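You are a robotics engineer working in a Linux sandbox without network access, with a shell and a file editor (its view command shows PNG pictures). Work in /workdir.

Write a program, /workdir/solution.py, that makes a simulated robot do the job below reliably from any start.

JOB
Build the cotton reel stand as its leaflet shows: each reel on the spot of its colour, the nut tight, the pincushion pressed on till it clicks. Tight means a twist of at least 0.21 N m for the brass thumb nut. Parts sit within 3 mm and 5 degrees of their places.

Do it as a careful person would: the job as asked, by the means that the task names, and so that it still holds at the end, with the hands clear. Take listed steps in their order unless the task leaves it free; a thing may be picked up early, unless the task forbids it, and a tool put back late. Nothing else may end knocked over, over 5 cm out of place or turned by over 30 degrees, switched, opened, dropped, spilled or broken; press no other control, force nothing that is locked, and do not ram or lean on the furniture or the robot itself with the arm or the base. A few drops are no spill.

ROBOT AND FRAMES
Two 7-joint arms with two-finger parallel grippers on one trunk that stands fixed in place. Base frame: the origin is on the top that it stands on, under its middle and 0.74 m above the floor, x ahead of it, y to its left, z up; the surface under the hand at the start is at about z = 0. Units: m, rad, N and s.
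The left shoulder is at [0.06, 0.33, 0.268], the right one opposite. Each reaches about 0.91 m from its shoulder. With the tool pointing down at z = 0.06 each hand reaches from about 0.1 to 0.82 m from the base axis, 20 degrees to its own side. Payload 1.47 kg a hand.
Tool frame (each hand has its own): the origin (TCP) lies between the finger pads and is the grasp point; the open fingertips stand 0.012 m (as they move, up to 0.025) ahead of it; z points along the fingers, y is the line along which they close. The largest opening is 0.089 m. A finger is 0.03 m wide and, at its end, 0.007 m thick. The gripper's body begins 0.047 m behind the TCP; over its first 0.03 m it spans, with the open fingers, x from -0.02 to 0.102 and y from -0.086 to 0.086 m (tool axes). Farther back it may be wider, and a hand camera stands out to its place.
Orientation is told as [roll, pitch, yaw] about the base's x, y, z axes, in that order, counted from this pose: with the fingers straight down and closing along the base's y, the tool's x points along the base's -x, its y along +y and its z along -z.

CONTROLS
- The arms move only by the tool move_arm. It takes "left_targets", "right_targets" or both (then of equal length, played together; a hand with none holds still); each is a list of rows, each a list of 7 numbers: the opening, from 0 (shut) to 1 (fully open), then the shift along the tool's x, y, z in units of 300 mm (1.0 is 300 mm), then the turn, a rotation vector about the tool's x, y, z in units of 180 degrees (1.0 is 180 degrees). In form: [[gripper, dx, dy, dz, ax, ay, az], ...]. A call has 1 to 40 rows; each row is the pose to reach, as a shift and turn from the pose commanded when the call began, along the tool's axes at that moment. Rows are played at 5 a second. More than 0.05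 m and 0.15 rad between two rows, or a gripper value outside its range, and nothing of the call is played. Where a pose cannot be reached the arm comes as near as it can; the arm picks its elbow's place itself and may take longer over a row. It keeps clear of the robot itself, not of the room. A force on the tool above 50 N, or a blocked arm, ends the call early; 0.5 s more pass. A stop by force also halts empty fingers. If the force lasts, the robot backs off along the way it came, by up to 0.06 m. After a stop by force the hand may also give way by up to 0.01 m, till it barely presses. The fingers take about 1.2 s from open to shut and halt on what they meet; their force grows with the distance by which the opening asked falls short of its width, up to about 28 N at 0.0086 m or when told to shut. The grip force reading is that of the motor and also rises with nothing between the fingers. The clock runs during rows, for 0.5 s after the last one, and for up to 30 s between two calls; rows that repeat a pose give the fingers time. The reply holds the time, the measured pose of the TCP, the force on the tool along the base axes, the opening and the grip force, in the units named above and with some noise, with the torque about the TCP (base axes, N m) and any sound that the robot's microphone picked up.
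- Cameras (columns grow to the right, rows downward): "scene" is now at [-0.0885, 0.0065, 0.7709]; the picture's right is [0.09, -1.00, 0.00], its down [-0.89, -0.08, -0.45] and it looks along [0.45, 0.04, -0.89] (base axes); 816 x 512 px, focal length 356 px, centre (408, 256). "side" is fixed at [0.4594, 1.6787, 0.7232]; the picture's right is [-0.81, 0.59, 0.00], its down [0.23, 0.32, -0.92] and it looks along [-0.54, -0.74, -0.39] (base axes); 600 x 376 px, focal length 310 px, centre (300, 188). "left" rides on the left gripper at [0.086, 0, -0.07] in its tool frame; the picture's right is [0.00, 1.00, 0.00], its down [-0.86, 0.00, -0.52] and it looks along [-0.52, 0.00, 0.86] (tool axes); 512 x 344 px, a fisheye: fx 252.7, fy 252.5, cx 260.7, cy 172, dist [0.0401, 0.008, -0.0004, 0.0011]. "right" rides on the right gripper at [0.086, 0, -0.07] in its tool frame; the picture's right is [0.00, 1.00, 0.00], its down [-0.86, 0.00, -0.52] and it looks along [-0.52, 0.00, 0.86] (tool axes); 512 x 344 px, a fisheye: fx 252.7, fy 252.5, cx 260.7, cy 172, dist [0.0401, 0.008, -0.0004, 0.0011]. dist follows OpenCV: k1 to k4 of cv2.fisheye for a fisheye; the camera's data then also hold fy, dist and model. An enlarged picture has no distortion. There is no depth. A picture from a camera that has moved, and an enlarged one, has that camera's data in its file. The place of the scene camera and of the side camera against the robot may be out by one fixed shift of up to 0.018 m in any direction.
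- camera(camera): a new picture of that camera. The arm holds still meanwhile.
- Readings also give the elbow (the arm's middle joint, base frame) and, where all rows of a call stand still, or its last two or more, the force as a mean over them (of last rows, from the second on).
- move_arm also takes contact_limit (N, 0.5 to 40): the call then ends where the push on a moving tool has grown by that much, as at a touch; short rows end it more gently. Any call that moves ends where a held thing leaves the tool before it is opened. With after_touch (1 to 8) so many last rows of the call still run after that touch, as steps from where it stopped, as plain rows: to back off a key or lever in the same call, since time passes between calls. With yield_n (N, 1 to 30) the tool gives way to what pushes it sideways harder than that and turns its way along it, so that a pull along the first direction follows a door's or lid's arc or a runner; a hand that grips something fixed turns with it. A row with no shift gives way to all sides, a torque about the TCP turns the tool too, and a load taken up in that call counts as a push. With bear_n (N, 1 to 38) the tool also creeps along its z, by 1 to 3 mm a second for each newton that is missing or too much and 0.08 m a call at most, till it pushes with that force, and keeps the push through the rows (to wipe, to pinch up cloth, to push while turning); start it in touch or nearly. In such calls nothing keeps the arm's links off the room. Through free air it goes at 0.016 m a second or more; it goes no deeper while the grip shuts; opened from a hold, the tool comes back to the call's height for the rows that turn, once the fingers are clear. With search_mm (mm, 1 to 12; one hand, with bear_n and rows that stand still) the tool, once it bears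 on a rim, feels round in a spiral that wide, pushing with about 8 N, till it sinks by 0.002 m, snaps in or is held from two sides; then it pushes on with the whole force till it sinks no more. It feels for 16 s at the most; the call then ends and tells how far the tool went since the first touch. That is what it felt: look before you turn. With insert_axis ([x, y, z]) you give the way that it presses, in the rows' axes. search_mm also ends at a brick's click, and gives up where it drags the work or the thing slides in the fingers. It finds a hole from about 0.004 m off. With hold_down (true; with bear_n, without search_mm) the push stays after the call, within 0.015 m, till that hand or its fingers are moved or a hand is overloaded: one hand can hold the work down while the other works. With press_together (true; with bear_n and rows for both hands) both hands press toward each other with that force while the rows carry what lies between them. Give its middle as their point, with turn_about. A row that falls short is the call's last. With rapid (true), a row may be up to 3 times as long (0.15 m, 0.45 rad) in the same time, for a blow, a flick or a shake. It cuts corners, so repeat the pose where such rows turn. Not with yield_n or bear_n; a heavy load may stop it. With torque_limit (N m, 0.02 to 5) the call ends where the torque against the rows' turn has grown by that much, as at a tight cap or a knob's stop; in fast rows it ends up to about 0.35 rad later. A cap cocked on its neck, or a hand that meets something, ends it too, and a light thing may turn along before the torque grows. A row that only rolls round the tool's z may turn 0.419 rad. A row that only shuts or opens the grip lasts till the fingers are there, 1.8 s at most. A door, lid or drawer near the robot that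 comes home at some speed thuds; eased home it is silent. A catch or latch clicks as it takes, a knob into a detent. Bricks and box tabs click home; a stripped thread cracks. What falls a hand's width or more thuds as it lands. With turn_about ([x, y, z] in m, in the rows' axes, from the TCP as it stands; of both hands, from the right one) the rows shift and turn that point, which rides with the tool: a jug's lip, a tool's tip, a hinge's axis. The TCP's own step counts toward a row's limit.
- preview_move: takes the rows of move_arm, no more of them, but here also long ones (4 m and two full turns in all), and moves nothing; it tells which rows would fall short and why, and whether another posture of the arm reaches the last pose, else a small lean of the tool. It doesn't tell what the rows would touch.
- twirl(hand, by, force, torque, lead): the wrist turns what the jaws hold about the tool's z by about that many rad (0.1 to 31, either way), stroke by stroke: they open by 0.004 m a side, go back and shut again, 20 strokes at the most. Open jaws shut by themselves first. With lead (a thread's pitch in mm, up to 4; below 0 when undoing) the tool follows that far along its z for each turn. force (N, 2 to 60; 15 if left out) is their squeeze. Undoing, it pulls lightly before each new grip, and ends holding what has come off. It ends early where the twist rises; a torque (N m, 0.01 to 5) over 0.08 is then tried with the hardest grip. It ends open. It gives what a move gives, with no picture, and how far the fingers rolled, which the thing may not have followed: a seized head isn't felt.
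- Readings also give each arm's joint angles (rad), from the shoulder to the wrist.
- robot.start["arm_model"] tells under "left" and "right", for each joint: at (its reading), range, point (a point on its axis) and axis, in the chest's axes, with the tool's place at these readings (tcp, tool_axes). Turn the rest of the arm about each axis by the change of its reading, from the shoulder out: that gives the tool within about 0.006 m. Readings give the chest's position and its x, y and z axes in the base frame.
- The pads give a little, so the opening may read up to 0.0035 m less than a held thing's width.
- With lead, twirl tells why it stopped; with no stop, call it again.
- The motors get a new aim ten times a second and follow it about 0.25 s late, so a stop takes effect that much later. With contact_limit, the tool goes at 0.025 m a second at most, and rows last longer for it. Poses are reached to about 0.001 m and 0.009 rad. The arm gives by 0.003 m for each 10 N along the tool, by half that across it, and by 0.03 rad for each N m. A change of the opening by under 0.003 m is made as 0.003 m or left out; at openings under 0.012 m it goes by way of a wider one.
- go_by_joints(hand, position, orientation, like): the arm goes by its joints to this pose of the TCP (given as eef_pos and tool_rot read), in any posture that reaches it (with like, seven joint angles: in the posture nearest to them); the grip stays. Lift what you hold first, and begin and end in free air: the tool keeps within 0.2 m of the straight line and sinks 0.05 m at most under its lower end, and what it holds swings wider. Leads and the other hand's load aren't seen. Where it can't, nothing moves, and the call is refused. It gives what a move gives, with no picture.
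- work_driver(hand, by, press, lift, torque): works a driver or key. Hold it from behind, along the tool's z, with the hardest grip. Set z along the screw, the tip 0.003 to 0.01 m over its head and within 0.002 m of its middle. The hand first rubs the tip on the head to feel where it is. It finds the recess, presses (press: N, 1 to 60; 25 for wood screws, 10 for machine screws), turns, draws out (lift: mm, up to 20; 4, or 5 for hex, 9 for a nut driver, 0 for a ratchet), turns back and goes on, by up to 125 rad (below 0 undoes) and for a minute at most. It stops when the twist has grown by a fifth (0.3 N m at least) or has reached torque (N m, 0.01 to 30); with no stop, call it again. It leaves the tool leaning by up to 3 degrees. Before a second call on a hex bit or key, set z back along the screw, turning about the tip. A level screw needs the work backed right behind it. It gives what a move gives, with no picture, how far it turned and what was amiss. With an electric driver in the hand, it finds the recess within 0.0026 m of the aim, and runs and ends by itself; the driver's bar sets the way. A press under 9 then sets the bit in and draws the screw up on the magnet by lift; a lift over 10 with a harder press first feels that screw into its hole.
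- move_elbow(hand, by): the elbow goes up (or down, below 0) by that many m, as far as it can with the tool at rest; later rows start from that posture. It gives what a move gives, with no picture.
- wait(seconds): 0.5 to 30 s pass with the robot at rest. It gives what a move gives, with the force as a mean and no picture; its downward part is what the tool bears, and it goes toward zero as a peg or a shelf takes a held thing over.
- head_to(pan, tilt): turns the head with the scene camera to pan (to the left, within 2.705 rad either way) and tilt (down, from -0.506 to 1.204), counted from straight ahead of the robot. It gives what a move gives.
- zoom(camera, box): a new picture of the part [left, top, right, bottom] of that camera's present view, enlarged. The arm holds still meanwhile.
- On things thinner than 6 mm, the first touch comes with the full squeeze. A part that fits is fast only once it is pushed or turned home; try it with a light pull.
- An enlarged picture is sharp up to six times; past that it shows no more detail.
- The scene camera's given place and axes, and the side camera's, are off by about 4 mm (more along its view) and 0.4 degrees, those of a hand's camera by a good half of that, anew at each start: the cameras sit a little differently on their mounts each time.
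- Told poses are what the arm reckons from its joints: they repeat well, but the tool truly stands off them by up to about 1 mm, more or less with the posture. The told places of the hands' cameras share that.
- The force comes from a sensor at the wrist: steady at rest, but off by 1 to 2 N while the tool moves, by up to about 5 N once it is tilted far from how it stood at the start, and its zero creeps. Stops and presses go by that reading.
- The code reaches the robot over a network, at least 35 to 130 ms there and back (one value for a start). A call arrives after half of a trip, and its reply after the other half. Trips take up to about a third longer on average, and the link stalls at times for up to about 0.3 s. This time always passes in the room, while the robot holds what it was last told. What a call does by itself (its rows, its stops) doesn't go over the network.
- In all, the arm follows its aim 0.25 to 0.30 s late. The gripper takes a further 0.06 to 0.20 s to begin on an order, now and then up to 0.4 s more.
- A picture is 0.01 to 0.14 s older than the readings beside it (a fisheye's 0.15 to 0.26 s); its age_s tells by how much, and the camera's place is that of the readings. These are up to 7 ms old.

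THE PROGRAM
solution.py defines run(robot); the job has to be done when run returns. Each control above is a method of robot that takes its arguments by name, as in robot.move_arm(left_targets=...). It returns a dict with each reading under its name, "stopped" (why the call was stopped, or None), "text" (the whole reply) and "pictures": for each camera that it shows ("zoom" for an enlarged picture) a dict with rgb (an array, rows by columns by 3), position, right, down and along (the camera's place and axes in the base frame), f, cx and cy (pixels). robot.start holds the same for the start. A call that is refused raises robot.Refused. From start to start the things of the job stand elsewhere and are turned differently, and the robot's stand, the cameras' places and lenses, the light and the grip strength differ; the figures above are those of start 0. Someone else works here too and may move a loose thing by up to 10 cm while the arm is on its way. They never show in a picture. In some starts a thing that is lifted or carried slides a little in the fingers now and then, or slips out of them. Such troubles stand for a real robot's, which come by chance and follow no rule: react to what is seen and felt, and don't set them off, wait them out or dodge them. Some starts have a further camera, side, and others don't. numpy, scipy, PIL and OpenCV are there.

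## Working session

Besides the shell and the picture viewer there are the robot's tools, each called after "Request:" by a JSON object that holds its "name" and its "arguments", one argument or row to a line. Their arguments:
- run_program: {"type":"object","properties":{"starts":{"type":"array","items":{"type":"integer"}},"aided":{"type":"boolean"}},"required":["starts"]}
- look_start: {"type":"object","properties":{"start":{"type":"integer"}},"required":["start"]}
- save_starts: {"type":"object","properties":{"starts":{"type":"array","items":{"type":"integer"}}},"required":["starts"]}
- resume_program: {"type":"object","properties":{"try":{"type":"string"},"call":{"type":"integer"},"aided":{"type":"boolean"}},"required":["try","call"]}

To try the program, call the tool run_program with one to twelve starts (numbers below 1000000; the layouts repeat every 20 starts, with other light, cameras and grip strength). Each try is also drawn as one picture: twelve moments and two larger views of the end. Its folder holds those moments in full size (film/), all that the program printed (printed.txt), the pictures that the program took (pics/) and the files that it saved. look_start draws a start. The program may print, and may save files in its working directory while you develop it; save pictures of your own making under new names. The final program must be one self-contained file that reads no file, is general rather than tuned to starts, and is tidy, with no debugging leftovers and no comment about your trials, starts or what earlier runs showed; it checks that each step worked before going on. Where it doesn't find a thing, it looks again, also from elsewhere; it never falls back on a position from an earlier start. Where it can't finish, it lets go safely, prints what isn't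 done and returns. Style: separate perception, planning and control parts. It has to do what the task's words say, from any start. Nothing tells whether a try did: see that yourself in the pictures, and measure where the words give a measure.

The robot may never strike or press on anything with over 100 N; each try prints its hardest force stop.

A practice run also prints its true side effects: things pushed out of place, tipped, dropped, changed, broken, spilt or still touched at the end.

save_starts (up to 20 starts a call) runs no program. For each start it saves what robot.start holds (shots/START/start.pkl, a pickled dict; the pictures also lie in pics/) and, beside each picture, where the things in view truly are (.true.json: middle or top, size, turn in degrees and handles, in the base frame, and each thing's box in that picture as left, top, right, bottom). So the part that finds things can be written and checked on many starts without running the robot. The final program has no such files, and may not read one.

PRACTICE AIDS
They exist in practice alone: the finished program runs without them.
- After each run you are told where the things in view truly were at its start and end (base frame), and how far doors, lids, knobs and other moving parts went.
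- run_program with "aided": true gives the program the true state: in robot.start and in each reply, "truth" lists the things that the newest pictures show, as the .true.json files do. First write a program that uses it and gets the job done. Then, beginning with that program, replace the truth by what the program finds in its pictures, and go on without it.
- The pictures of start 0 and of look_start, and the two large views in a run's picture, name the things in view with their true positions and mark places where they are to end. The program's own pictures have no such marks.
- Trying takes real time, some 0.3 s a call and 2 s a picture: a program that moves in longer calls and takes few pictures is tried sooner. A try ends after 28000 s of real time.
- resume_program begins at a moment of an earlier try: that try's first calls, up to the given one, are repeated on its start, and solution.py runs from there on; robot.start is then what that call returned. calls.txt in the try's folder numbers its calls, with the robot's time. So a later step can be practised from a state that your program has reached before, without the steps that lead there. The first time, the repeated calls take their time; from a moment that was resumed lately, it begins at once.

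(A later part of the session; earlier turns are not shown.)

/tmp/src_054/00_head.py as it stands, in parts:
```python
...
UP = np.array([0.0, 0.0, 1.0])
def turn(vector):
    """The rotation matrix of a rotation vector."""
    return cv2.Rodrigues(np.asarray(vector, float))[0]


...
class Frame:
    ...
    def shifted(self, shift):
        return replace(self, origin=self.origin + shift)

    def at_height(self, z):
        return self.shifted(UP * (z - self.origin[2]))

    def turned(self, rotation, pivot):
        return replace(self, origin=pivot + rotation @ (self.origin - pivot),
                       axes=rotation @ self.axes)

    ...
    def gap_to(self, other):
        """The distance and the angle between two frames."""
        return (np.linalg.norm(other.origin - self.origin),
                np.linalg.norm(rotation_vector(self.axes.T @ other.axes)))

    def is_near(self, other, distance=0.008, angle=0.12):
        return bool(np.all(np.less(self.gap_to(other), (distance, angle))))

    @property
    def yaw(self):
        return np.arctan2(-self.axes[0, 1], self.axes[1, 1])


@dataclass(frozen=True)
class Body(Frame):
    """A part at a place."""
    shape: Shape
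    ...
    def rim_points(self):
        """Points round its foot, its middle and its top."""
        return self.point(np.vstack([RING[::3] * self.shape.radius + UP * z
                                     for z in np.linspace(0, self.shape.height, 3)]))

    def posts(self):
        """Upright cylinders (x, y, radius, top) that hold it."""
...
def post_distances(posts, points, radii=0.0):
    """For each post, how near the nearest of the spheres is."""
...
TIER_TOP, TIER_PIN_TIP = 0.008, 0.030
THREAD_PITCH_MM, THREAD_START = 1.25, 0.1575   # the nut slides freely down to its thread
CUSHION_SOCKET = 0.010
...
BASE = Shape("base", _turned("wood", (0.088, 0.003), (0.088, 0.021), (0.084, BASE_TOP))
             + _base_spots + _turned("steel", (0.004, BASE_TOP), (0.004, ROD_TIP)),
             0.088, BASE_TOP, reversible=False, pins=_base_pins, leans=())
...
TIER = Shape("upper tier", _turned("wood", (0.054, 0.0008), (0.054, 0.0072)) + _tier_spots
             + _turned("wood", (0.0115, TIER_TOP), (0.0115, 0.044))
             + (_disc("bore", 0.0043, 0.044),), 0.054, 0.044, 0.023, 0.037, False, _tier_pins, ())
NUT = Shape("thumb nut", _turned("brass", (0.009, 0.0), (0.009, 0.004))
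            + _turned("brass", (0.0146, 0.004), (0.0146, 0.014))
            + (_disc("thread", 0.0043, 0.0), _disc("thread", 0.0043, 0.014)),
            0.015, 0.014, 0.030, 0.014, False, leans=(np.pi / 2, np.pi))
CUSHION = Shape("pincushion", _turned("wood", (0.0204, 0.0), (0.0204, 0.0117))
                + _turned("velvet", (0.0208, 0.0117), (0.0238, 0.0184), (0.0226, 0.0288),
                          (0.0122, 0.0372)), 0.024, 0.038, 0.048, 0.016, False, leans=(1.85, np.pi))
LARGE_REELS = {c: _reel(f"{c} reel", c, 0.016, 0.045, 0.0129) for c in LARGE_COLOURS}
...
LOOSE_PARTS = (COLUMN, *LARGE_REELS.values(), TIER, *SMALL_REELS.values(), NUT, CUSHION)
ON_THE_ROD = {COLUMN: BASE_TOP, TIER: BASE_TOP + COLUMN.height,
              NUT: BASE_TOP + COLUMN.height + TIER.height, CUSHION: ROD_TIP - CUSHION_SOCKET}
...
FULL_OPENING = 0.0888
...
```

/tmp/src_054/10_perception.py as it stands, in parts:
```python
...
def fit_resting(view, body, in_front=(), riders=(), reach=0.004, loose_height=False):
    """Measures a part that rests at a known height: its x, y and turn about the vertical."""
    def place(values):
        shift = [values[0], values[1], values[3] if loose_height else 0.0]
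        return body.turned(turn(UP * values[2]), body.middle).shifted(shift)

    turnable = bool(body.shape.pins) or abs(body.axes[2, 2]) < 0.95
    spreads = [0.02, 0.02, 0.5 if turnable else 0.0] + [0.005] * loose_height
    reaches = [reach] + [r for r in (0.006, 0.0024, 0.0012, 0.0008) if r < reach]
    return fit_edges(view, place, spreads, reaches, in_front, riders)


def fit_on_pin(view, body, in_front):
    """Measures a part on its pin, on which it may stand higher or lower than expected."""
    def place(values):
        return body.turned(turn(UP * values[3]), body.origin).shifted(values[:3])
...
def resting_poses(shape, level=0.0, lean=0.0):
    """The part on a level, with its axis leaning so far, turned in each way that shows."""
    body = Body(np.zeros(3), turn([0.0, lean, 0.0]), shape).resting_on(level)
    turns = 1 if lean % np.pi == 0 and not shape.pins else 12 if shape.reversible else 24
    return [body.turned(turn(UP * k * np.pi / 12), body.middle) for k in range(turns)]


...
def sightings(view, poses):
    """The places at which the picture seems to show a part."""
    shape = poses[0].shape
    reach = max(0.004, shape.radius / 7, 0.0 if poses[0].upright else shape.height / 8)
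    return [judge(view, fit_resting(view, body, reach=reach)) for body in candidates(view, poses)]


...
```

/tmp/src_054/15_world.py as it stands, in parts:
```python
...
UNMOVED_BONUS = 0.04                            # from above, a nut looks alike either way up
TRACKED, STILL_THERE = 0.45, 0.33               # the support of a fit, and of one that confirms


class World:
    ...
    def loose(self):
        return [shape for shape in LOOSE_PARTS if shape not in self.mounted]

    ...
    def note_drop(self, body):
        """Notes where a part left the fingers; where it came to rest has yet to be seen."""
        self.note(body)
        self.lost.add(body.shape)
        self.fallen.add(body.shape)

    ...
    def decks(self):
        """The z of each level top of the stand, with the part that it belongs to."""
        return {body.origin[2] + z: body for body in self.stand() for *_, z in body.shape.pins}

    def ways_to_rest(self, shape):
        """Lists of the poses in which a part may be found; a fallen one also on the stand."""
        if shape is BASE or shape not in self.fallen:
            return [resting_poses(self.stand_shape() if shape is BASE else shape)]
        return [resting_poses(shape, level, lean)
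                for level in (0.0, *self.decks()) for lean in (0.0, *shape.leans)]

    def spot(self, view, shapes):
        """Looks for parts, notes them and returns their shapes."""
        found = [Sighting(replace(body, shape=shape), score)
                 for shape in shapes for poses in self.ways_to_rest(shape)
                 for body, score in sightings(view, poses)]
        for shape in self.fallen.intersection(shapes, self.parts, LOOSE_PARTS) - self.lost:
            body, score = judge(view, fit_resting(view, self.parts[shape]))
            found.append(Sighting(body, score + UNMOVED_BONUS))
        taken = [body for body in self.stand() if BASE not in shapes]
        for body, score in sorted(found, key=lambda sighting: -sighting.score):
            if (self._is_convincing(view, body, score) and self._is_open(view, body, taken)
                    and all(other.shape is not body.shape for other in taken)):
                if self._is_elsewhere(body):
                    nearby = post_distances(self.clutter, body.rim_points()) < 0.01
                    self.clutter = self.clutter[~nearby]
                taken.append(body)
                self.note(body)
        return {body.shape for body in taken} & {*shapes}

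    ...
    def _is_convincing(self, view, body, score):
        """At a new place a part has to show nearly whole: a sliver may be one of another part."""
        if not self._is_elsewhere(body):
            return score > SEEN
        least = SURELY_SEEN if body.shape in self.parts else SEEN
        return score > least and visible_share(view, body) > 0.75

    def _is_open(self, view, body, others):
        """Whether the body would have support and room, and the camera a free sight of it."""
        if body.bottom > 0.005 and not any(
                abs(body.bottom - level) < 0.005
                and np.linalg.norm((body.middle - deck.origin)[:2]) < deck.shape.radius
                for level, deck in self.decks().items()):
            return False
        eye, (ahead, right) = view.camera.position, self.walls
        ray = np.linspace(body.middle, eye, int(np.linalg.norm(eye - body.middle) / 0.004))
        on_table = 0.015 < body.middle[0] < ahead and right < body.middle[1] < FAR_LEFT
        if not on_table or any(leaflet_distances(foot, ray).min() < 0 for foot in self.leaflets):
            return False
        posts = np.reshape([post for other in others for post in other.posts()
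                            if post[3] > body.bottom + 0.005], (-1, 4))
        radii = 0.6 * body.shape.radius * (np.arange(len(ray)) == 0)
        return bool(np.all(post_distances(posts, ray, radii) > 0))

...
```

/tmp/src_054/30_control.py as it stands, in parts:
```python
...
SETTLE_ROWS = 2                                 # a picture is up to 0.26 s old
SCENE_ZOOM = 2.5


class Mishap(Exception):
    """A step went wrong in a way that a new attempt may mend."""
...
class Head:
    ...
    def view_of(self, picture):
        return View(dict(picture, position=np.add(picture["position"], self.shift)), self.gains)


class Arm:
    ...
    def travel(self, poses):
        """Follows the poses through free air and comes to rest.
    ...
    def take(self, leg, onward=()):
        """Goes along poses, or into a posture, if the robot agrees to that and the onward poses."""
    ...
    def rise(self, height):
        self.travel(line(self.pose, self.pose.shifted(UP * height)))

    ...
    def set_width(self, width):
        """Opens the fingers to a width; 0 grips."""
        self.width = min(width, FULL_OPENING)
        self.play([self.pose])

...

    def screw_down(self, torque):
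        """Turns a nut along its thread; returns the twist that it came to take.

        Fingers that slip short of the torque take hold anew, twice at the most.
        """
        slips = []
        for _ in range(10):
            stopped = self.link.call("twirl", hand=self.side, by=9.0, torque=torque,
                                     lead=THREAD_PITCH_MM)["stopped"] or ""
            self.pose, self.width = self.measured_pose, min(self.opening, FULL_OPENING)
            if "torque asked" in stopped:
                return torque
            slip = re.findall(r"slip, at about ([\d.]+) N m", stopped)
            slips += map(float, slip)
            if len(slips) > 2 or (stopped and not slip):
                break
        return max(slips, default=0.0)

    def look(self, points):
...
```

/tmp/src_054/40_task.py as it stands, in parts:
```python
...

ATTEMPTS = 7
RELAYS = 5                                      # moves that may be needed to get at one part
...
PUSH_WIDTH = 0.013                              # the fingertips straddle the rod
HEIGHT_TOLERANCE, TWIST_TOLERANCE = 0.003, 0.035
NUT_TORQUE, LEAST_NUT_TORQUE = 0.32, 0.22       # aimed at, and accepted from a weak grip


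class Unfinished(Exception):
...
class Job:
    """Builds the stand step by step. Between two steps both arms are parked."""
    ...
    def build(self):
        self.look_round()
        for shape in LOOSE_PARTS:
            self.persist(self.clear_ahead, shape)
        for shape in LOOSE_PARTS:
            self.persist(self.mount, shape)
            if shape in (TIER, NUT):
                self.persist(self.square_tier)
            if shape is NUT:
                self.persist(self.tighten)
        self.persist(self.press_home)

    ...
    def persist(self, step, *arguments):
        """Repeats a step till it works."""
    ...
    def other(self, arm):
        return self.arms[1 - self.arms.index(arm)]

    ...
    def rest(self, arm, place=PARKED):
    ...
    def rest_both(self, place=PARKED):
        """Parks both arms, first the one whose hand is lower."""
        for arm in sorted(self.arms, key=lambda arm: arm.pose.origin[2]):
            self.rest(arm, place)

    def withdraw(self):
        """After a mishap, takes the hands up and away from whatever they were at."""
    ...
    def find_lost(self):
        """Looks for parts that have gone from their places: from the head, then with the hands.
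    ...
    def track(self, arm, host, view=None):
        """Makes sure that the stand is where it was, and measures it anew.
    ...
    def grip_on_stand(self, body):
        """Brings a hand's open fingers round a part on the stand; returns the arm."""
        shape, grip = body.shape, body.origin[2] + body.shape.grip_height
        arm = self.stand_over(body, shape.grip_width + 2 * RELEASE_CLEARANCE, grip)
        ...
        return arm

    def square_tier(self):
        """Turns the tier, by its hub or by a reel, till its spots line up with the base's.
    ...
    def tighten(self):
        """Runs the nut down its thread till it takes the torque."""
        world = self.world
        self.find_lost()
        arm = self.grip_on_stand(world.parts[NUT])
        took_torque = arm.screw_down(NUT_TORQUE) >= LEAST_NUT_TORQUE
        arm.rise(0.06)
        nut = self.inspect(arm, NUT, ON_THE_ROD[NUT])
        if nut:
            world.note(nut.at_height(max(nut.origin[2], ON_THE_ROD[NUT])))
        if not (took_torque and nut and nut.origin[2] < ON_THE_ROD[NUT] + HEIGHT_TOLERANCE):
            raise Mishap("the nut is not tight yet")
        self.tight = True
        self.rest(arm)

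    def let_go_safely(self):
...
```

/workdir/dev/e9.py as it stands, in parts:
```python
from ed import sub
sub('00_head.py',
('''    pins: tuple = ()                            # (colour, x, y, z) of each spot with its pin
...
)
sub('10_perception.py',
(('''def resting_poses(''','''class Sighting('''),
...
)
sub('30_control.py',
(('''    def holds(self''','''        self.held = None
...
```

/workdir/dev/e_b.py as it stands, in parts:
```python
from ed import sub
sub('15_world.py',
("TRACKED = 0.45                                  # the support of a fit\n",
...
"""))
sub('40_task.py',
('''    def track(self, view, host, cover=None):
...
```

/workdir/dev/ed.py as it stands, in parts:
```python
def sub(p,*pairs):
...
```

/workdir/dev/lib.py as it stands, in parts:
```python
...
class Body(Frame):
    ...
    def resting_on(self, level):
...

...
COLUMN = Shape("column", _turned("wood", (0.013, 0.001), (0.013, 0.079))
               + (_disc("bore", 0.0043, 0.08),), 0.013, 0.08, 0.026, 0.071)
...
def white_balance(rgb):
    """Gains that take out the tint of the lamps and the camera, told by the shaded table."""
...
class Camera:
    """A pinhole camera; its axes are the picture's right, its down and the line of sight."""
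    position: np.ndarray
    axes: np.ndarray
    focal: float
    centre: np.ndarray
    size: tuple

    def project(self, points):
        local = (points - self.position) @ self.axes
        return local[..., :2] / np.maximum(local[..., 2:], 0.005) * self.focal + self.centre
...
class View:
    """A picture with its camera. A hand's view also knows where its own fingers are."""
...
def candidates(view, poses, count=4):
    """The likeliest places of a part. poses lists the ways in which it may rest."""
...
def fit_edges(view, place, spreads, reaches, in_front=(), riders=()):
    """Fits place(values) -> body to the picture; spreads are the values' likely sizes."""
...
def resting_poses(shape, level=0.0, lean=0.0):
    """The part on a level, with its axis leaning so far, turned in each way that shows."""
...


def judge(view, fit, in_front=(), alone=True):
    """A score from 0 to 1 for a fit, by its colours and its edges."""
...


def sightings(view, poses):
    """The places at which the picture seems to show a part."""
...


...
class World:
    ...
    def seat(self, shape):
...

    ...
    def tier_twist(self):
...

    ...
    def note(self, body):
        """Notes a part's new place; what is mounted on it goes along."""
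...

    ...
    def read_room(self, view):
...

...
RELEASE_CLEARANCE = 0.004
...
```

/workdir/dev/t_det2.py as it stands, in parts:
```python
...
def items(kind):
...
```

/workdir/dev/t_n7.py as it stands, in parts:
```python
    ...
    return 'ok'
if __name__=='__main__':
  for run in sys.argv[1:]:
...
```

```bash
cd /workdir && cat dev/t_n11.py | head -60; cat dev/lib.py | head -60; cat build.sh; cat /tmp/mm.py
```

```text
from t_n7 import *
W,j=setup('047_start239'); arm=j.arms[1]; q0=arm.posture.joints.copy(); n0=W.parts[NUT]; w0=W.walls
rng=np.random.default_rng(int(sys.argv[1]))
for k in range(10):
    q=q0.copy(); q[6]=-2.79+0.5236*rng.integers(12); arm.posture=arm.chain.posture(q); t0=time.time()
    d=np.array([rng.uniform(-.003,.003),rng.uniform(-.005,.001),0]); W.parts[NUT]=n0.shifted(d); W.walls=(w0[0],w0[1]+rng.choice([0,.004,.008,.012]))
    p=j.plan_fetch(W,NUT,partial(to_seat,W)); print((d[:2]*1000).round(1),round(W.walls[1],3),round(q[6],2),end=' ')
    if not p: print('none',flush=True); continue
    way=p[1]; P=Planner(arm.chain,j.obstacles(arm,NUT),way.opening); e=P.trace(way.posture,line(way.above,way.target))[1]
    print(round(-np.arcsin(way.target.axes[2,0]),2),round(np.degrees(way.target.yaw)),e.joints[1:4].round(2),round(P.room_left(way.posture),3),round(P.room_left(e),4),round(time.time()-t0),flush=True)
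"""Builds the cotton reel stand in the order of its leaflet.

The column goes on the rod, the six large reels on their spots, then the upper tier, the three
small reels, the thumb nut and the pincushion. The file has five parts: the kit's description,
perception, planning, control, and the job that ties them together. Units are m, rad and N.
"""
import copy
import itertools
import re
from dataclasses import dataclass, replace
from functools import lru_cache, partial
from typing import NamedTuple

import cv2
import numpy as np
from scipy.ndimage import maximum_filter1d
from scipy.optimize import least_squares
from scipy.spatial.distance import cdist
from scipy.spatial.transform import Rotation

# ======================================================================================
# The kit and the hand
# ======================================================================================

UP = np.array([0.0, 0.0, 1.0])


def turn(vector):
    """The rotation matrix of a rotation vector."""
    return cv2.Rodrigues(np.asarray(vector, float))[0]


def rotation_vector(matrix):
    return Rotation.from_matrix(matrix).as_rotvec()


def wrap(angle):
    return (angle + np.pi) % (2 * np.pi) - np.pi


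def heading(angle):
    """The level unit vector at this angle from the base's x."""
    return np.array([np.cos(angle), np.sin(angle), 0.0])


RING = np.array([heading(a) for a in np.arange(48) * np.pi / 24])
FLATS = 0.001                                   # a part on its side lies this much lower


def ball(centre, radius):
    """Six points that span a ball."""
    return centre + radius * np.vstack([np.eye(3), -np.eye(3)])


class Solid(NamedTuple):
    """A cone frustum, or a flat disc, parallel to the axis of its part."""
    material: str
    r0: float
    z0: float
    r1: float
#!/bin/bash
cd /workdir; cat src/*.py > dev/lib.py; cat src/*.py "$@" > solution.py; python3 -m py_compile solution.py; wc -l solution.py; date
import cv2,glob,numpy as np,sys
run,out,S,C=sys.argv[1],sys.argv[2],int(sys.argv[3]),int(sys.argv[4]); sel=sys.argv[5:]
fs=sorted(f for f in glob.glob(f'/workdir/runs/{run}/pics/*_zoom.png'))
num=lambda f:int(f.split('/')[-1].split('_')[0])
if sel[0]=='last': fs=fs[-int(sel[1]):]
else: fs=[f for f in fs if str(num(f)) in sel]
ims=[]
for f in fs:
    im=cv2.imread(f); h,w=im.shape[:2]; k=S/max(h,w); im=cv2.resize(im,None,fx=k,fy=k); c=np.zeros((S,S,3),np.uint8); c[:im.shape[0],:im.shape[1]]=im[:S,:S]; cv2.putText(c,str(num(f)),(5,20),0,0.6,(0,255,255),2); ims.append(c)
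while len(ims)%C: ims.append(ims[0]*0)
cv2.imwrite(out,np.vstack([np.hstack(ims[i:i+C]) for i in range(0,len(ims),C)]))
```

```bash
cd /workdir/dev && cat > e_c.py <<'EOF'
from ed import sub
sub('30_control.py',
('''    def screw_down(self, torque):
        """Turns a nut along its thread; returns the twist that it came to take.

        Fingers that slip short of the torque take hold anew, twice at the most.
        """
        slips = []
        for _ in range(10):
            stopped = self.link.call("twirl", hand=self.side, by=9.0, torque=torque,
                                     lead=THREAD_PITCH_MM)["stopped"] or ""
            self.pose, self.width = self.measured_pose, min(self.opening, FULL_OPENING)
            if "torque asked" in stopped:
                return torque
            slip = re.findall(r"slip, at about ([\\d.]+) N m", stopped)
            slips += map(float, slip)
            if len(slips) > 2 or (stopped and not slip):
                break
        return max(slips, default=0.0)
''',
'''    def twirl(self, turns, torque):
        """Turns a nut down its thread, or up it; returns why it stopped, if it did."""
        reply = self.link.call("twirl", hand=self.side, by=2 * np.pi * turns, torque=torque,
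                               lead=1000 * THREAD_PITCH * float(np.sign(turns)))
        self.pose, self.width = self.measured_pose, min(self.opening, FULL_OPENING)
        return reply["stopped"] or ""

    def screw_down(self, torque, lowest):
        """Turns a nut along its thread; returns the twist that it came to take.

        The hand sinks faster than the nut, so it is set back now and then, to the lowest z at
        most. Fingers that slip short of the torque take hold anew, twice at the most.
        """
        slips, grip = [], self.pose
        for _ in range(10):
            grip = grip.at_height(max(grip.origin[2], lowest))
            self.travel([replace(self.pose, origin=grip.origin)])
            stopped = self.twirl(TURNS_AT_A_TIME, torque)
            if "torque asked" in stopped:
                return torque
            slip = re.findall(r"slip, at about ([\\d.]+) N m", stopped)
            slips += map(float, slip)
            if len(slips) > 2 or (stopped and not slip):
                break
            grip = grip.shifted(UP * -TURNS_AT_A_TIME * THREAD_PITCH)
        return max(slips, default=0.0)
'''),
('SCENE_ZOOM = 2.5\n', 'SCENE_ZOOM = 2.5\nTURNS_AT_A_TIME = 1.43\n'))
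sub('00_head.py', ('THREAD_PITCH_MM, THREAD_START = 1.25, 0.1575   # the nut', 'THREAD_PITCH, THREAD_START = 0.00125, 0.1575    # the nut'))
sub('40_task.py',
('''            if shape in (TIER, NUT):
                self.persist(self.square_tier)
''', '''            if shape is TIER:
                self.persist(self.square_tier)
'''),
('''HEIGHT_TOLERANCE, TWIST_TOLERANCE = 0.003, 0.035
''', '''HEIGHT_TOLERANCE = 0.003
TWIST_TOLERANCE, MOST_TWIST = 0.035, 0.06       # of the tier while it is free, and once clamped
'''),
('''# aimed at, and accepted from a weak grip
''', '''# aimed at, and accepted from a weak grip
LOWEST_NUT_GRIP = 0.178                         # the fingertips stay clear of the small reels
'''),
('''        """Runs the nut down its thread till it takes the torque."""
        world = self.world
        self.find_lost()
        arm = self.grip_on_stand(world.parts[NUT])
        took_torque = arm.screw_down(NUT_TORQUE) >= LEAST_NUT_TORQUE
        arm.rise(0.06)
''', '''        """Runs the nut down its thread till it takes the torque, with the tier square under it."""
        world = self.world
        self.square_tier()
        arm = self.grip_on_stand(world.parts[NUT])
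        took_torque = arm.screw_down(NUT_TORQUE, LOWEST_NUT_GRIP) >= LEAST_NUT_TORQUE
        arm.rise(0.06)
        self.track(arm, TIER)
'''),
('''        self.tight = True
        self.rest(arm)
''', '''        if abs(world.tier_twist()) > MOST_TWIST:
            self.loosen()
            raise Mishap("the upper tier was clamped askew")
        self.tight = True
        self.rest(arm)

    def loosen(self):
        """Backs the nut off till the tier is free to turn."""
        arm = self.grip_on_stand(self.world.parts[NUT])
        arm.twirl(-0.7, 2 * NUT_TORQUE)
        arm.set_width(NUT.grip_width + 2 * RELEASE_CLEARANCE)
        arm.rise(0.06)
'''))
EOF
python3 e_c.py; grep -n "THREAD_PITCH" ../src/*.py
cat > res248.py <<'EOF'


import pickle, json, glob
np.set_printoptions(precision=4, suppress=True, linewidth=200)
def run(robot):
    st = pickle.load(open('/workdir/shots/8/start.pkl', 'rb'))
    now = dict(robot.start)
    pics = {}
    for k in ('scene', 'left', 'right'):
        d = dict(st['pictures'][k]); d.update({a: b for a, b in json.load(open(f'/workdir/runs/054_start248/pics/000_{k}.json')).items() if a in ('f', 'fy', 'cx', 'cy', 'dist')}) if glob.glob(f'/workdir/runs/054_start248/pics/000_{k}.json') else None
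        f = glob.glob(f'/workdir/runs/054_start248/pics/000_{k}.png')
        if f: d['rgb'] = cv2.imread(f[0])[..., ::-1].copy()
        pics[k] = d
    class R:
        start = {**st, **{k: v for k, v in now.items() if k != 'pictures'}, 'pictures': pics}
        Refused = robot.Refused
        def __getattr__(s, k): return getattr(robot, k)
    job = Job(R()); arm = job.arms[1]; W = job.world; arm.calibrated = True
    W.read_room(job.head.view_of(st['pictures']['scene'])); print(W.walls, W.leaflets)
    def truth():
        t = robot.camera(camera='right')['truth']
        print("   ", [(x["name"][:11], np.round(x["centre"], 4).tolist(), x["yaw"]) for x in t if x["name"].startswith(("upper", "brass", "small w", "round", "wooden", "base"))], flush=True)
        return t
    t = truth(); print([x['name'] for x in t])
    red = next(x for x in t if 'red' in x['name'] and 'reel' in x['name']) if any('red' in x['name'] and 'reel' in x['name'] for x in t) else None
    tier = next(x for x in t if x['name'].startswith('upper')); white = next(x for x in t if x['name'].startswith('small white'))
    c = np.array([*tier['centre'][:2], 0.0]); d = np.array(white['centre']) - c; yaw = np.arctan2(d[1], d[0]) - np.pi / 6
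    W.parts[BASE] = Body(c, turn(UP * yaw), BASE)
    for s in LOOSE_PARTS[:-1]: W.parts[s] = W.seat(s); W.mounted.add(s)
    W.parts[NUT] = W.parts[NUT].at_height(THREAD_START)
    W.parts[CUSHION] = Body(np.array([0.3, 0.4, 0]), np.eye(3), CUSHION)
    call = job.link.call
    def logged(control, **a):
        r = call(control, **a)
        if control == 'twirl':
            print('twirl', a, r['right_eef_pos'], r['right_opening'], r['stopped'], [l for l in r["text"].split("\n") if "rolled" in l or "strokes" in l or "heard" in l]); truth()
        return r
    job.link.call = logged
    print('took', arm.screw_down(NUT_TORQUE, LOWEST_NUT_GRIP))
    arm.rise(0.06); job.track(arm, TIER); print('twist', W.tier_twist())
    W.note(W.parts[NUT].at_height(ON_THE_ROD[NUT]))
    b = W.parts[BASE]; W.parts[BASE] = b.turned(turn(UP * 1.0), b.origin)
    job.loosen(); job.withdraw()
    job.persist(job.tighten); print('twist', W.tier_twist(), job.tight)
EOF
cd .. && ls runs/054_start248/pics | head -5; ./build.sh dev/res248.py
```

```text
../src/00_head.py:220:THREAD_PITCH, THREAD_START = 0.00125, 0.1575    # the nut slides freely down to its thread
../src/30_control.py:222:                               lead=1000 * THREAD_PITCH * float(np.sign(turns)))
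../src/30_control.py:243:            grip = grip.shifted(UP * -TURNS_AT_A_TIME * THREAD_PITCH)
000_left.json
000_left.png
000_right.json
000_right.png
000_scene.json
2554 solution.py
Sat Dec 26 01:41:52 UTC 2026
```

```bash
cd /workdir/dev && cat > t_prop.py <<'EOF'
import sys, json, glob, pickle, time
from lib import *
np.set_printoptions(precision=3, suppress=True, linewidth=200)
def load(f):
    d = json.load(open(f.replace('.png', '.json'))); d['rgb'] = cv2.imread(f)[..., ::-1].copy(); return d
def poses(shape, lean):
    body = Body(np.zeros(3), turn([0.0, lean, 0.0]), shape).resting_on(0.0)
    return [body.turned(turn(UP * k * np.pi / 12), body.middle) for k in range(12 if lean == np.pi / 2 else 24)]
def fit_propped(view, body, reach):
    hinge = np.cross(UP, body.axes[:, 2]); hinge /= np.linalg.norm(hinge)
    def place(v):
        return body.turned(turn(UP * v[2]) @ turn(hinge * v[3]), body.middle).shifted([v[0], v[1], 0]).resting_on(0.0)
    return fit_edges(view, place, [0.02, 0.02, 0.5, 0.3], [reach, 0.006, 0.0024, 0.0012, 0.0008])
if __name__ == '__main__':
    run = sys.argv[1]
    for n in sys.argv[2:]:
        f = glob.glob(f'/workdir/runs/{run}/pics/{int(n):03d}_zoom.png')[0]; p = load(f)
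        hand = p['position'][2] < 0.6
        g = glob.glob(f'/workdir/runs/{run}/pics/000_{"right" if hand else "scene"}.png')
        v = View(p, white_balance(load(g[0])['rgb'] if g else p['rgb']), opening=0.05 if hand else None)
        print(n, 'hand' if hand else 'head')
        for lean in (0.0, np.pi / 2, 1.1, 0.7):
            t0 = time.time()
            if lean in (0.0, np.pi / 2): S = sightings(v, resting_poses(COLUMN, 0.0, lean))
            else: S = [judge(v, fit_propped(v, b, 0.01)) for b in candidates(v, poses(COLUMN, lean))]
            if S:
                b, s = max(S, key=lambda s: s.score); print('  ', round(lean, 2), round(s, 2), b.middle, b.axes[:, 2], round(time.time() - t0, 1), flush=True)
EOF
nohup python3 t_prop.py 054_start250 127 161 196 199 226 257 269 143 144 145 146 > /tmp/prop.txt 2>&1 &
sed -n 95,165p ../runs/054_start250/calls.txt | tr '\n' ';'
```

```text
95 213.5 s preview_move;96 216.2 s move_arm;97 217.6 s go_by_joints;98 217.7 s preview_move;99 220.8 s move_arm;100 222.1 s go_by_joints;101 222.2 s preview_move;102 223.7 s move_arm;103 223.8 s zoom;104 232.1 s move_arm;105 234.9 s move_arm;106 234.9 s zoom;107 236.4 s move_arm;108 236.5 s zoom;109 238.2 s move_arm;110 239.4 s move_arm;111 241.0 s move_arm;112 241.2 s preview_move;113 245.9 s move_arm;114 247.7 s go_by_joints;115 247.9 s preview_move;116 250.2 s move_arm;117 252.1 s go_by_joints;118 252.3 s preview_move;119 254.7 s move_arm;120 256.5 s go_by_joints;121 256.6 s camera;122 257.1 s camera;123 257.1 s zoom;124 257.2 s zoom;125 257.3 s zoom;126 257.4 s zoom;127 287.4 s preview_move;128 289.8 s move_arm;129 291.6 s go_by_joints;130 291.9 s preview_move;131 294.2 s move_arm;132 296.0 s go_by_joints;133 298.0 s move_arm;134 298.1 s preview_move;135 302.8 s move_arm;136 304.1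 s go_by_joints;137 304.2 s preview_move;138 306.9 s move_arm;139 307.0 s zoom;140 328.9 s move_arm;141 329.1 s preview_move;142 333.9 s move_arm;143 335.7 s go_by_joints;144 335.8 s preview_move;145 338.2 s move_arm;146 340.0 s go_by_joints;147 340.2 s preview_move;148 342.6 s move_arm;149 344.4 s go_by_joints;150 344.5 s camera;151 344.9 s camera;152 345.0 s zoom;153 345.1 s zoom;154 345.1 s zoom;155 345.2 s zoom;156 375.3 s preview_move;157 377.6 s move_arm;158 379.3 s go_by_joints;159 379.4 s preview_move;160 381.8 s move_arm;161 383.5 s go_by_joints;162 384.9 s move_arm;163 384.9 s preview_move;164 387.5 s move_arm;165 389.0 s go_by_joints;
```

Request:
{"name": "resume_program", "arguments": {
  "try": "054_start248",
  "call": 452,
  "aided": true
}}

```text
start 248: the program ran to its end; ended at 1041 s after 83 calls; force stops 0; side effects: none; picture: runs/056_start248/film.png
truly, at the start (base frame, m): reel stand base middle [0.337, -0.02, 0.09], turned -179.0 degrees; red cotton reel middle [0.403, 0.383, 0.023], turned -39.0 degrees; orange cotton reel middle [0.29, 0.15, 0.023], turned 62.0 degrees; yellow cotton reel middle [0.281, 0.352, 0.023], turned -84.0 degrees; green cotton reel middle [0.415, 0.112, 0.023], turned -40.0 degrees; blue cotton reel middle [0.194, -0.204, 0.023], turned 117.0 degrees; purple cotton reel middle [0.476, 0.085, 0.023], turned 12.0 degrees; small white cotton reel middle [0.258, -0.148, 0.016], turned -171.0 degrees; small black cotton reel middle [0.404, -0.317, 0.016], turned 61.0 degrees; small pink cotton reel middle [0.202, 0.071, 0.016], turned 138.0 degrees; turned column middle [0.482, 0.24, 0.04], turned -70.0 degrees; upper tier middle [0.422, -0.195, 0.022], turned 9.0 degrees; brass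 thumb nut middle [0.411, -0.374, 0.007], turned 75.0 degrees; pincushion middle [0.125, -0.122, 0.019], turned -167.0 degrees; reel stand leaflet middle [0.627, -0.04, 0.133], turned -90.0 degrees; red peg middle [0.401, 0.48, 0.065], turned 90.0 degrees
truly, at the end (base frame, m): reel stand base middle [0.337, -0.021, 0.09], turned -179.0 degrees; red cotton reel middle [0.273, -0.022, 0.049], turned 82.0 degrees; orange cotton reel middle [0.307, -0.078, 0.049], turned 118.0 degrees; yellow cotton reel middle [0.371, -0.076, 0.049], turned -7.0 degrees; green cotton reel middle [0.401, -0.02, 0.049], turned -128.0 degrees; blue cotton reel middle [0.368, 0.034, 0.049], turned -124.0 degrees; purple cotton reel middle [0.304, 0.033, 0.049], turned 75.0 degrees; small white cotton reel middle [0.336, -0.059, 0.13], turned -103.0 degrees; small black cotton reel middle [0.37, -0.003, 0.13], turned -174.0 degrees; small pink cotton reel middle [0.306, -0.003, 0.13], turned -163.0 degrees; turned column middle [0.336, -0.021, 0.066], turned -54.0 degrees; upper tier middle [0.337, -0.021, 0.128], turned -120.0 degrees; brass thumb nut middle [0.337, -0.021, 0.157], turned 38.0 degrees; pincushion middle [0.125, -0.122, 0.019], turned -167.0 degrees; red peg middle [0.401, 0.48, 0.065], turned 90.0 degrees; red peg middle [0.401, 0.54, 0.065], turned 90.0 degrees
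 'purple cotton reel', 'small white cotton reel', 'small black cotton reel', 'small pink cotton reel', 'turned column', 'upper tier', 'brass thumb nut', 'pincushion', 'reel stand leaflet', 'red peg']
twirl {'hand': 'right', 'by': 8.984954989266807, 'torque': 0.32, 'lead': 1.25} [0.3364, -0.0197, 0.1804] 0.0416 None ['fingers rolled: 8.988', 'strokes: 4']
    [('small white', [0.306, -0.041, 0.13], -157.0), ('upper tier', [0.337, -0.02, 0.128], -178.0), ('brass thumb', [0.337, -0.02, 0.163], -88.0)]
twirl {'hand': 'right', 'by': 8.984954989266807, 'torque': 0.32, 'lead': 1.25} [0.3361, -0.0197, 0.1781] 0.0416 None ['fingers rolled: 8.988', 'strokes: 5']
    [('small white', [0.305, -0.041, 0.13], -157.0), ('upper tier', [0.337, -0.02, 0.128], -178.0), ('brass thumb', [0.337, -0.02, 0.161], 117.0)]
twirl {'hand': 'right', 'by': 8.984954989266807, 'torque': 0.32, 'lead': 1.25} [0.3362, -0.0199, 0.1762] 0.042 None ['fingers rolled: 8.988', 'strokes: 5']
    [('small white', [0.305, -0.041, 0.13], -157.0), ('upper tier', [0.337, -0.021, 0.128], -178.0), ('brass thumb', [0.337, -0.02, 0.159], -38.0)]
twirl {'hand': 'right', 'by': 8.984954989266807, 'torque': 0.32, 'lead': 1.25} [0.3363, -0.0205, 0.1747] 0.042 None ['fingers rolled: 8.988', 'strokes: 5']
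    [('small white', [0.305, -0.041, 0.13], -157.0), ('upper tier', [0.337, -0.021, 0.128], -178.0), ('brass thumb', [0.337, -0.021, 0.157], 168.0)]
twirl {'hand': 'right', 'by': 8.984954989266807, 'torque': 0.32, 'lead': 1.25} [0.3367, -0.0204, 0.1776] 0.042 the twist at the wrist rose to the torque asked for ['fingers rolled: 2.147', 'strokes: 3']
    [('small white', [0.305, -0.041, 0.13], -157.0), ('upper tier', [0.337, -0.021, 0.128], -179.0), ('brass thumb', [0.337, -0.021, 0.157], 39.0)]
took 0.32
twist -0.0065861284846513435
twirl {'hand': 'right', 'by': -4.39822971502571, 'torque': 0.64, 'lead': -1.25} [0.3323, -0.0191, 0.1769] 0.0448 None ['fingers rolled: -4.398', 'strokes: 2']
    [('small white', [0.305, -0.041, 0.13], -157.0), ('upper tier', [0.337, -0.021, 0.128], -178.0), ('brass thumb', [0.337, -0.021, 0.158], -87.0)]
twirl {'hand': 'right', 'by': 8.984954989266807, 'torque': 0.32, 'lead': 1.25} [0.3366, -0.0204, 0.1772] 0.0452 the twist at the wrist rose to the torque asked for ['fingers rolled: 4.328', 'strokes: 4']
    [('small white', [0.336, -0.059, 0.13], -103.0), ('upper tier', [0.337, -0.021, 0.128], -120.0), ('brass thumb', [0.337, -0.021, 0.157], 38.0)]
twist -0.004903520479348167 True
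```

```bash
cd /workdir && ./build.sh >/dev/null; cp solution.py /tmp/solution_056.py; rm -rf /tmp/src_056; cp -r src /tmp/src_056; cat /tmp/prop.txt; python3 /tmp/mm.py 054_start250 /tmp/m.png 300 4 127 161 196 199 226 257 269 144; ls runs/054_start250/pics | grep png | tr '\n' ' '
```

```text
127 hand
   0.0 0.0 [ 0.455 -0.029  0.04 ] [0. 0. 1.] 0.3
   1.57 0.54 [0.431 0.037 0.012] [-0.34  0.94  0.  ] 1.0
   1.1 0.51 [0.428 0.051 0.03 ] [-0.266  0.83   0.491] 2.5
   0.7 0.7 [0.437 0.026 0.04 ] [ 0.077 -0.06   0.995] 4.0
161 hand
   0.0 0.42 [ 0.502 -0.307  0.04 ] [0. 0. 1.] 0.5
   1.57 0.61 [ 0.572 -0.519  0.012] [-0.34   0.941  0.   ] 2.7
   1.1 0.82 [ 0.461 -0.037  0.035] [ 0.311 -0.663  0.681] 6.0
   0.7 0.86 [ 0.46  -0.037  0.038] [ 0.232 -0.6    0.766] 6.7
196 hand
   0.0 0.55 [ 0.474 -0.063  0.04 ] [0. 0. 1.] 0.2
   1.57 0.59 [ 0.467 -0.042  0.012] [-0.501  0.865  0.   ] 1.0
   1.1 0.83 [ 0.463 -0.041  0.035] [ 0.306 -0.67   0.676] 2.2
   0.7 0.83 [ 0.463 -0.041  0.035] [ 0.305 -0.671  0.676] 2.2
199 hand
   0.0 0.37 [ 0.458 -0.026  0.04 ] [0. 0. 1.] 0.2
   1.57 0.49 [ 0.467 -0.001  0.012] [0.703 0.711 0.   ] 0.9
   1.1 0.64 [ 0.46  -0.04   0.037] [ 0.332 -0.556  0.762] 1.7
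   0.7 0.64 [ 0.46  -0.04   0.037] [ 0.332 -0.557  0.761] 2.0
226 hand
   0.0 0.35 [ 0.461 -0.032  0.04 ] [0. 0. 1.] 0.3
   1.57 0.67 [ 0.375 -0.491  0.012] [0.941 0.338 0.   ] 1.3
   1.1 0.8 [ 0.465 -0.044  0.034] [ 0.414 -0.66   0.627] 2.2
   0.7 0.85 [ 0.464 -0.043  0.038] [ 0.355 -0.539  0.764] 2.5
257 hand
   0.0 0.5 [ 0.477 -0.064  0.04 ] [0. 0. 1.] 0.3
   1.57 0.62 [ 0.453 -0.043  0.012] [-0.26   0.966  0.   ] 2.0
   1.1 0.95 [ 0.46  -0.043  0.037] [ 0.374 -0.574  0.729] 4.2
   0.7 0.95 [ 0.46  -0.043  0.037] [ 0.374 -0.573  0.729] 4.2
269 hand
   0.0 0.49 [ 0.473 -0.065  0.04 ] [0. 0. 1.] 0.3
   1.57 0.6 [ 0.467 -0.041  0.012] [-0.709  0.705  0.   ] 1.7
   1.1 0.65 [ 0.464 -0.048  0.03 ] [ 0.457 -0.734  0.503] 3.3
   0.7 0.86 [ 0.462 -0.043  0.036] [ 0.383 -0.585  0.715] 3.5
143 head
   0.0 0.48 [0.424 0.204 0.04 ] [0. 0. 1.] 0.7
   1.57 0.67 [ 0.489 -0.053  0.012] [-0.781  0.624  0.   ] 6.8
   1.1 0.85 [ 0.478 -0.053  0.028] [ 0.566 -0.704  0.428] 12.7
   0.7 0.93 [ 0.474 -0.054  0.035] [ 0.332 -0.653  0.68 ] 11.6
144 head
   0.0 0.39 [-0.067 -0.042  0.04 ] [0. 0. 1.] 0.4
   1.57 0.6 [-0.064  0.066  0.012] [0.003 1.    0.   ] 4.2
   1.1 0.62 [0.377 0.399 0.034] [-0.7   -0.332  0.632] 7.3
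   0.7 0.5 [0.426 0.276 0.039] [-0.576 -0.088  0.813] 6.9
145 head
   0.0 0.55 [ 0.557 -0.326  0.04 ] [0. 0. 1.] 0.7
   1.57 0.54 [ 0.306 -0.258  0.012] [-0.932  0.362  0.   ] 6.0
   1.1 0.64 [ 0.371 -0.658  0.032] [-0.465  0.688  0.557] 10.7
   0.7 0.74 [ 0.374 -0.663  0.036] [-0.414  0.595  0.689] 10.8
146 head
   0.0 0.45 [ 0.302 -0.25   0.04 ] [0. 0. 1.] 0.6
   1.57 0.67 [-0.064 -0.09   0.012] [0.002 1.    0.   ] 6.5
   1.1 0.7 [-0.065 -0.087  0.018] [-0.007  0.987  0.16 ] 12.2
   0.7 0.68 [-0.066 -0.072  0.036] [-0.035  0.693  0.72 ] 10.7
000_left.png 000_right.png 000_scene.png 000_side.png 002_scene.png 009_scene.png 010_scene.png 011_zoom.png 012_zoom.png 013_zoom.png 014_zoom.png 022_zoom.png 029_zoom.png 032_zoom.png 036_zoom.png 045_scene.png 046_scene.png 047_zoom.png 048_zoom.png 049_zoom.png 050_zoom.png 065_zoom.png 077_zoom.png 080_zoom.png 082_zoom.png 098_scene.png 099_scene.png 100_zoom.png 101_zoom.png 102_zoom.png 103_zoom.png 121_zoom.png 125_zoom.png 127_zoom.png 141_scene.png 142_scene.png 143_zoom.png 144_zoom.png 145_zoom.png 146_zoom.png 161_zoom.png 173_scene.png 174_scene.png 175_zoom.png 176_zoom.png 177_zoom.png 178_zoom.png 196_zoom.png 199_zoom.png 226_zoom.png 238_scene.png 239_scene.png 240_zoom.png 241_zoom.png 242_zoom.png 243_zoom.png 257_zoom.png 269_zoom.png 
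```

View /tmp/m.png

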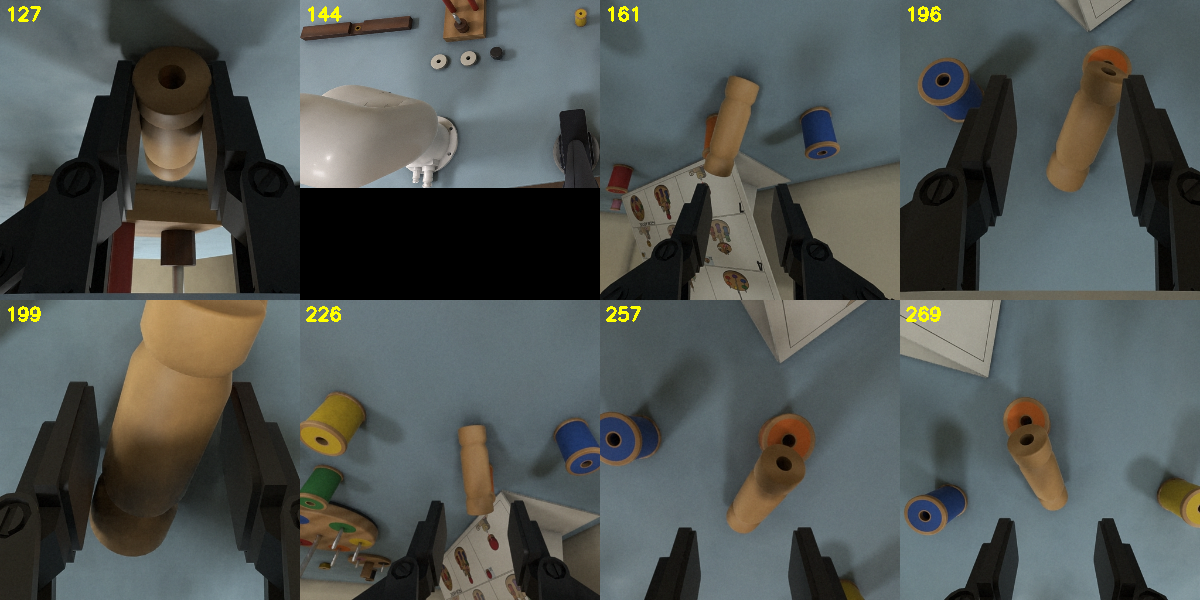

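```bash
cd /workdir/dev && cat > e_d.py <<'EOF'
from ed import sub
sub('00_head.py',
('''    @property
    def bottom(self):
''', '''    @property
    def propped(self):
        """Whether it is the column and stands at a slant, as it can against another thing."""
        return self.shape is COLUMN and 0.25 < abs(self.axes[2, 2]) < 0.95

    @property
    def bottom(self):
'''))
sub('10_perception.py',
('''    """Measures a part that rests at a known height: its x, y and turn about the vertical."""
    def place(values):
        shift = [values[0], values[1], values[3] if loose_height else 0.0]
        return body.turned(turn(UP * values[2]), body.middle).shifted(shift)

    turnable = bool(body.shape.pins) or abs(body.axes[2, 2]) < 0.95
    spreads = [0.02, 0.02, 0.5 if turnable else 0.0] + [0.005] * loose_height
''', '''    """Measures a part that rests at a known height: its x, y and turn about the vertical.

    A fourth value is the lean of a propped part, or the height if that is left loose.
    """
    def place(values):
        moved = body.turned(turn(UP * values[2]), body.middle).shifted([*values[:2], 0.0])
        if body.propped:
            tip = turn(np.cross(UP, moved.axes[:, 2]) * values[3])
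            return moved.turned(tip, moved.middle).resting_on(body.bottom)
        return moved.shifted(UP * values[3]) if loose_height else moved

    turnable = bool(body.shape.pins) or abs(body.axes[2, 2]) < 0.95
    spreads = [0.02, 0.02, 0.5 * turnable] + ([0.4] if body.propped else [0.005] * loose_height)
'''),
('''    turns = 1 if lean % np.pi == 0 and not shape.pins else 12 if shape.reversible else 24
''', '''    ends_alike = shape.reversible and not body.propped
    turns = 1 if lean % np.pi == 0 and not shape.pins else 12 if ends_alike else 24
'''),
('''    return [judge(view, fit_resting(view, body, reach=reach)) for body in candidates(view, poses)]
''', '''    fits = [fit_resting(view, body, reach=reach) for body in candidates(view, poses)]
    return [judge(view, fit) for fit in fits if fit.body.propped == poses[0].propped]
'''))
sub('15_world.py',
('''# the support of a fit, and of one that confirms
''', '''# the support of a fit, and of one that confirms
PROPPED_LEAN = 0.8                              # a first guess for a column that fell on something
'''),
('''        return [resting_poses(shape, level, lean)
                for level in (0.0, *self.decks()) for lean in (0.0, *shape.leans)]
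''', '''        rests = [*itertools.product((0.0, *self.decks()), (0.0, *shape.leans)),
                 *[(0.0, PROPPED_LEAN)] * (shape is COLUMN)]
        return [resting_poses(shape, level, lean) for level, lean in rests]
'''),
('''    def _is_open(self, view, body, others):
        """Whether the body would have support and room, and the camera a free sight of it."""
        if body.bottom > 0.005 and not any(
                abs(body.bottom - level) < 0.005
                and np.linalg.norm((body.middle - deck.origin)[:2]) < deck.shape.radius
                for level, deck in self.decks().items()):
            return False
''', '''    def _is_supported(self, body):
        """Whether the body has the table or a deck under it, and a prop if it needs one."""
        if body.propped:
            props = [post for shape, other in self.parts.items() if shape is not body.shape
                     for post in other.posts()]
            return post_distances(np.vstack([self.clutter, *props]), body.rim_points()).min() < 0.02
        return body.bottom <= 0.005 or any(
            abs(body.bottom - level) < 0.005
            and np.linalg.norm((body.middle - deck.origin)[:2]) < deck.shape.radius
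            for level, deck in self.decks().items())

    def _is_open(self, view, body, others):
        """Whether the body would have room, and the camera a free sight of it."""
'''),
('''            if (self._is_convincing(view, body, score) and self._is_open(view, body, taken)
                    and all(other.shape is not body.shape for other in taken)):
''', '''            if (self._is_convincing(view, body, score) and self._is_supported(body)
                    and self._is_open(view, body, taken)
                    and all(other.shape is not body.shape for other in taken)):
'''))
sub('40_task.py', ('ATTEMPTS = 7', 'ATTEMPTS = 10'))
EOF
python3 e_d.py; cat > res250.py <<'EOF'


import pickle, json, glob
np.set_printoptions(precision=4, suppress=True, linewidth=200)
def run(robot):
    st = pickle.load(open('/workdir/shots/10/start.pkl', 'rb'))
    now = dict(robot.start); pics = {}
    for k in ('scene', 'left', 'right'):
        d = json.load(open(f'/workdir/runs/054_start250/pics/000_{k}.json'))
        d['rgb'] = cv2.imread(f'/workdir/runs/054_start250/pics/000_{k}.png')[..., ::-1].copy()
        pics[k] = d
    class R:
        start = {**st, **{k: v for k, v in now.items() if k != 'pictures'}, 'pictures': pics}
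        Refused = robot.Refused
        def __getattr__(s, k): return getattr(robot, k)
    job = Job(R()); W = job.world
    job.persist(job.find_room); job.persist(job.find_base)
    W.parts[COLUMN] = Body(np.array([0.44, 0.0, 0.0]), np.eye(3), COLUMN)
    job.persist(job.calibrate, job.arms[1]); job.rest_both()
    W.note_drop(W.parts[COLUMN])
    note = W.note
    def noted(b):
        if b.shape is COLUMN: print('column', b.middle, b.axes[:, 2], b.propped, flush=True)
        note(b)
    W.note = noted
    job.persist(job.mount, COLUMN); print('done', [s.name for s in W.mounted])
    job.persist(job.mount, LARGE_REELS['orange']); print('done', [s.name for s in W.mounted])
EOF
cd ..; ./build.sh; python3 dev/lint.py; grep -h "Trying" runs/05[24]_start*/printed.txt runs/04[4-8]_start*/printed.txt | sort | uniq -c | sort -rn | head; grep -l "column" runs/0[45]*/printed.txt
cat > dev/t_prop2.py <<'EOF'
from t_prop import *
run = sys.argv[1]
for n in sys.argv[2:]:
    f = glob.glob(f'/workdir/runs/{run}/pics/{int(n):03d}_zoom.png')[0]; p = load(f)
    hand = p['position'][2] < 0.6
    g = glob.glob(f'/workdir/runs/{run}/pics/000_{"right" if hand else "scene"}.png')
    v = View(p, white_balance(load(g[0])['rgb']), opening=0.05 if hand else None)
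    print(n, 'hand' if hand else 'head')
    for lean in (0.0, np.pi / 2, 0.8):
        S = sightings(v, resting_poses(COLUMN, 0.0, lean))
        if S:
            b, s = max(S, key=lambda s: s.score); print('  ', round(lean, 2), round(s, 2), b.middle, b.axes[:, 2], flush=True)
EOF
cd dev; timeout 100 python3 t_prop2.py 054_start250 77 121 125 257 161
```

```text
2532 solution.py
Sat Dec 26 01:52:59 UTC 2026
unused def run 2524
long function resemblance 43
[]
      7 Trying again: the thumb nut is not where it was.
      7 Trying again: the thumb nut can't be moved.
      7 Trying again: the right arm was stopped: stopped in row 5 (right hand): the held thing left the tool; the commanded pose is now the measured one.
      6 Trying again: the left arm was stopped: stopped in row 5 (left hand): the held thing left the tool; the commanded pose is now the measured one.
      5 Trying again: the stand is not where it was.
      3 Trying again: things round the yellow reel have moved.
      3 Trying again: the yellow reel is not between the fingers.
      2 Trying again: things round the red reel have moved.
      2 Trying again: things round the column have moved.
      2 Trying again: the red reel is not between the fingers.
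runs/054_start250/printed.txt
runs/056_start248/printed.txt
77 hand
   0.0 0.95 [0.448 0.004 0.04 ] [0. 0. 1.]
   1.57 0.48 [ 0.298 -0.049  0.012] [-0.545  0.838  0.   ]
   0.8 0.62 [ 0.332 -0.052  0.036] [0.655 0.242 0.716]
121 hand
   0.0 0.44 [0.437 0.028 0.04 ] [0. 0. 1.]
   1.57 0.97 [0.426 0.053 0.012] [-0.344  0.939  0.   ]
   0.8 0.48 [0.42  0.188 0.034] [ 0.287 -0.711  0.642]
125 hand
   0.0 0.35 [0.42  0.022 0.04 ] [0. 0. 1.]
   1.57 0.9 [0.426 0.054 0.012] [-0.343  0.939  0.   ]
   0.8 0.5 [ 0.439 -0.025  0.036] [ 0.652 -0.287  0.701]
257 hand
   0.0 0.5 [ 0.477 -0.064  0.04 ] [0. 0. 1.]
   1.57 0.62 [ 0.453 -0.043  0.012] [-0.26   0.966  0.   ]
   0.8 0.95 [ 0.46  -0.043  0.037] [ 0.374 -0.573  0.729]
161 hand
   0.0 0.42 [ 0.502 -0.307  0.04 ] [0. 0. 1.]
   1.57 0.61 [ 0.572 -0.519  0.012] [-0.34   0.941  0.   ]
   0.8 0.86 [ 0.46  -0.037  0.038] [ 0.231 -0.599  0.766]
```

```bash
cd /workdir && cp solution.py /tmp/solution_057.py && ./build.sh dev/res250.py
```

```text
2559 solution.py
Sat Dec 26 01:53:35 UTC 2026
```

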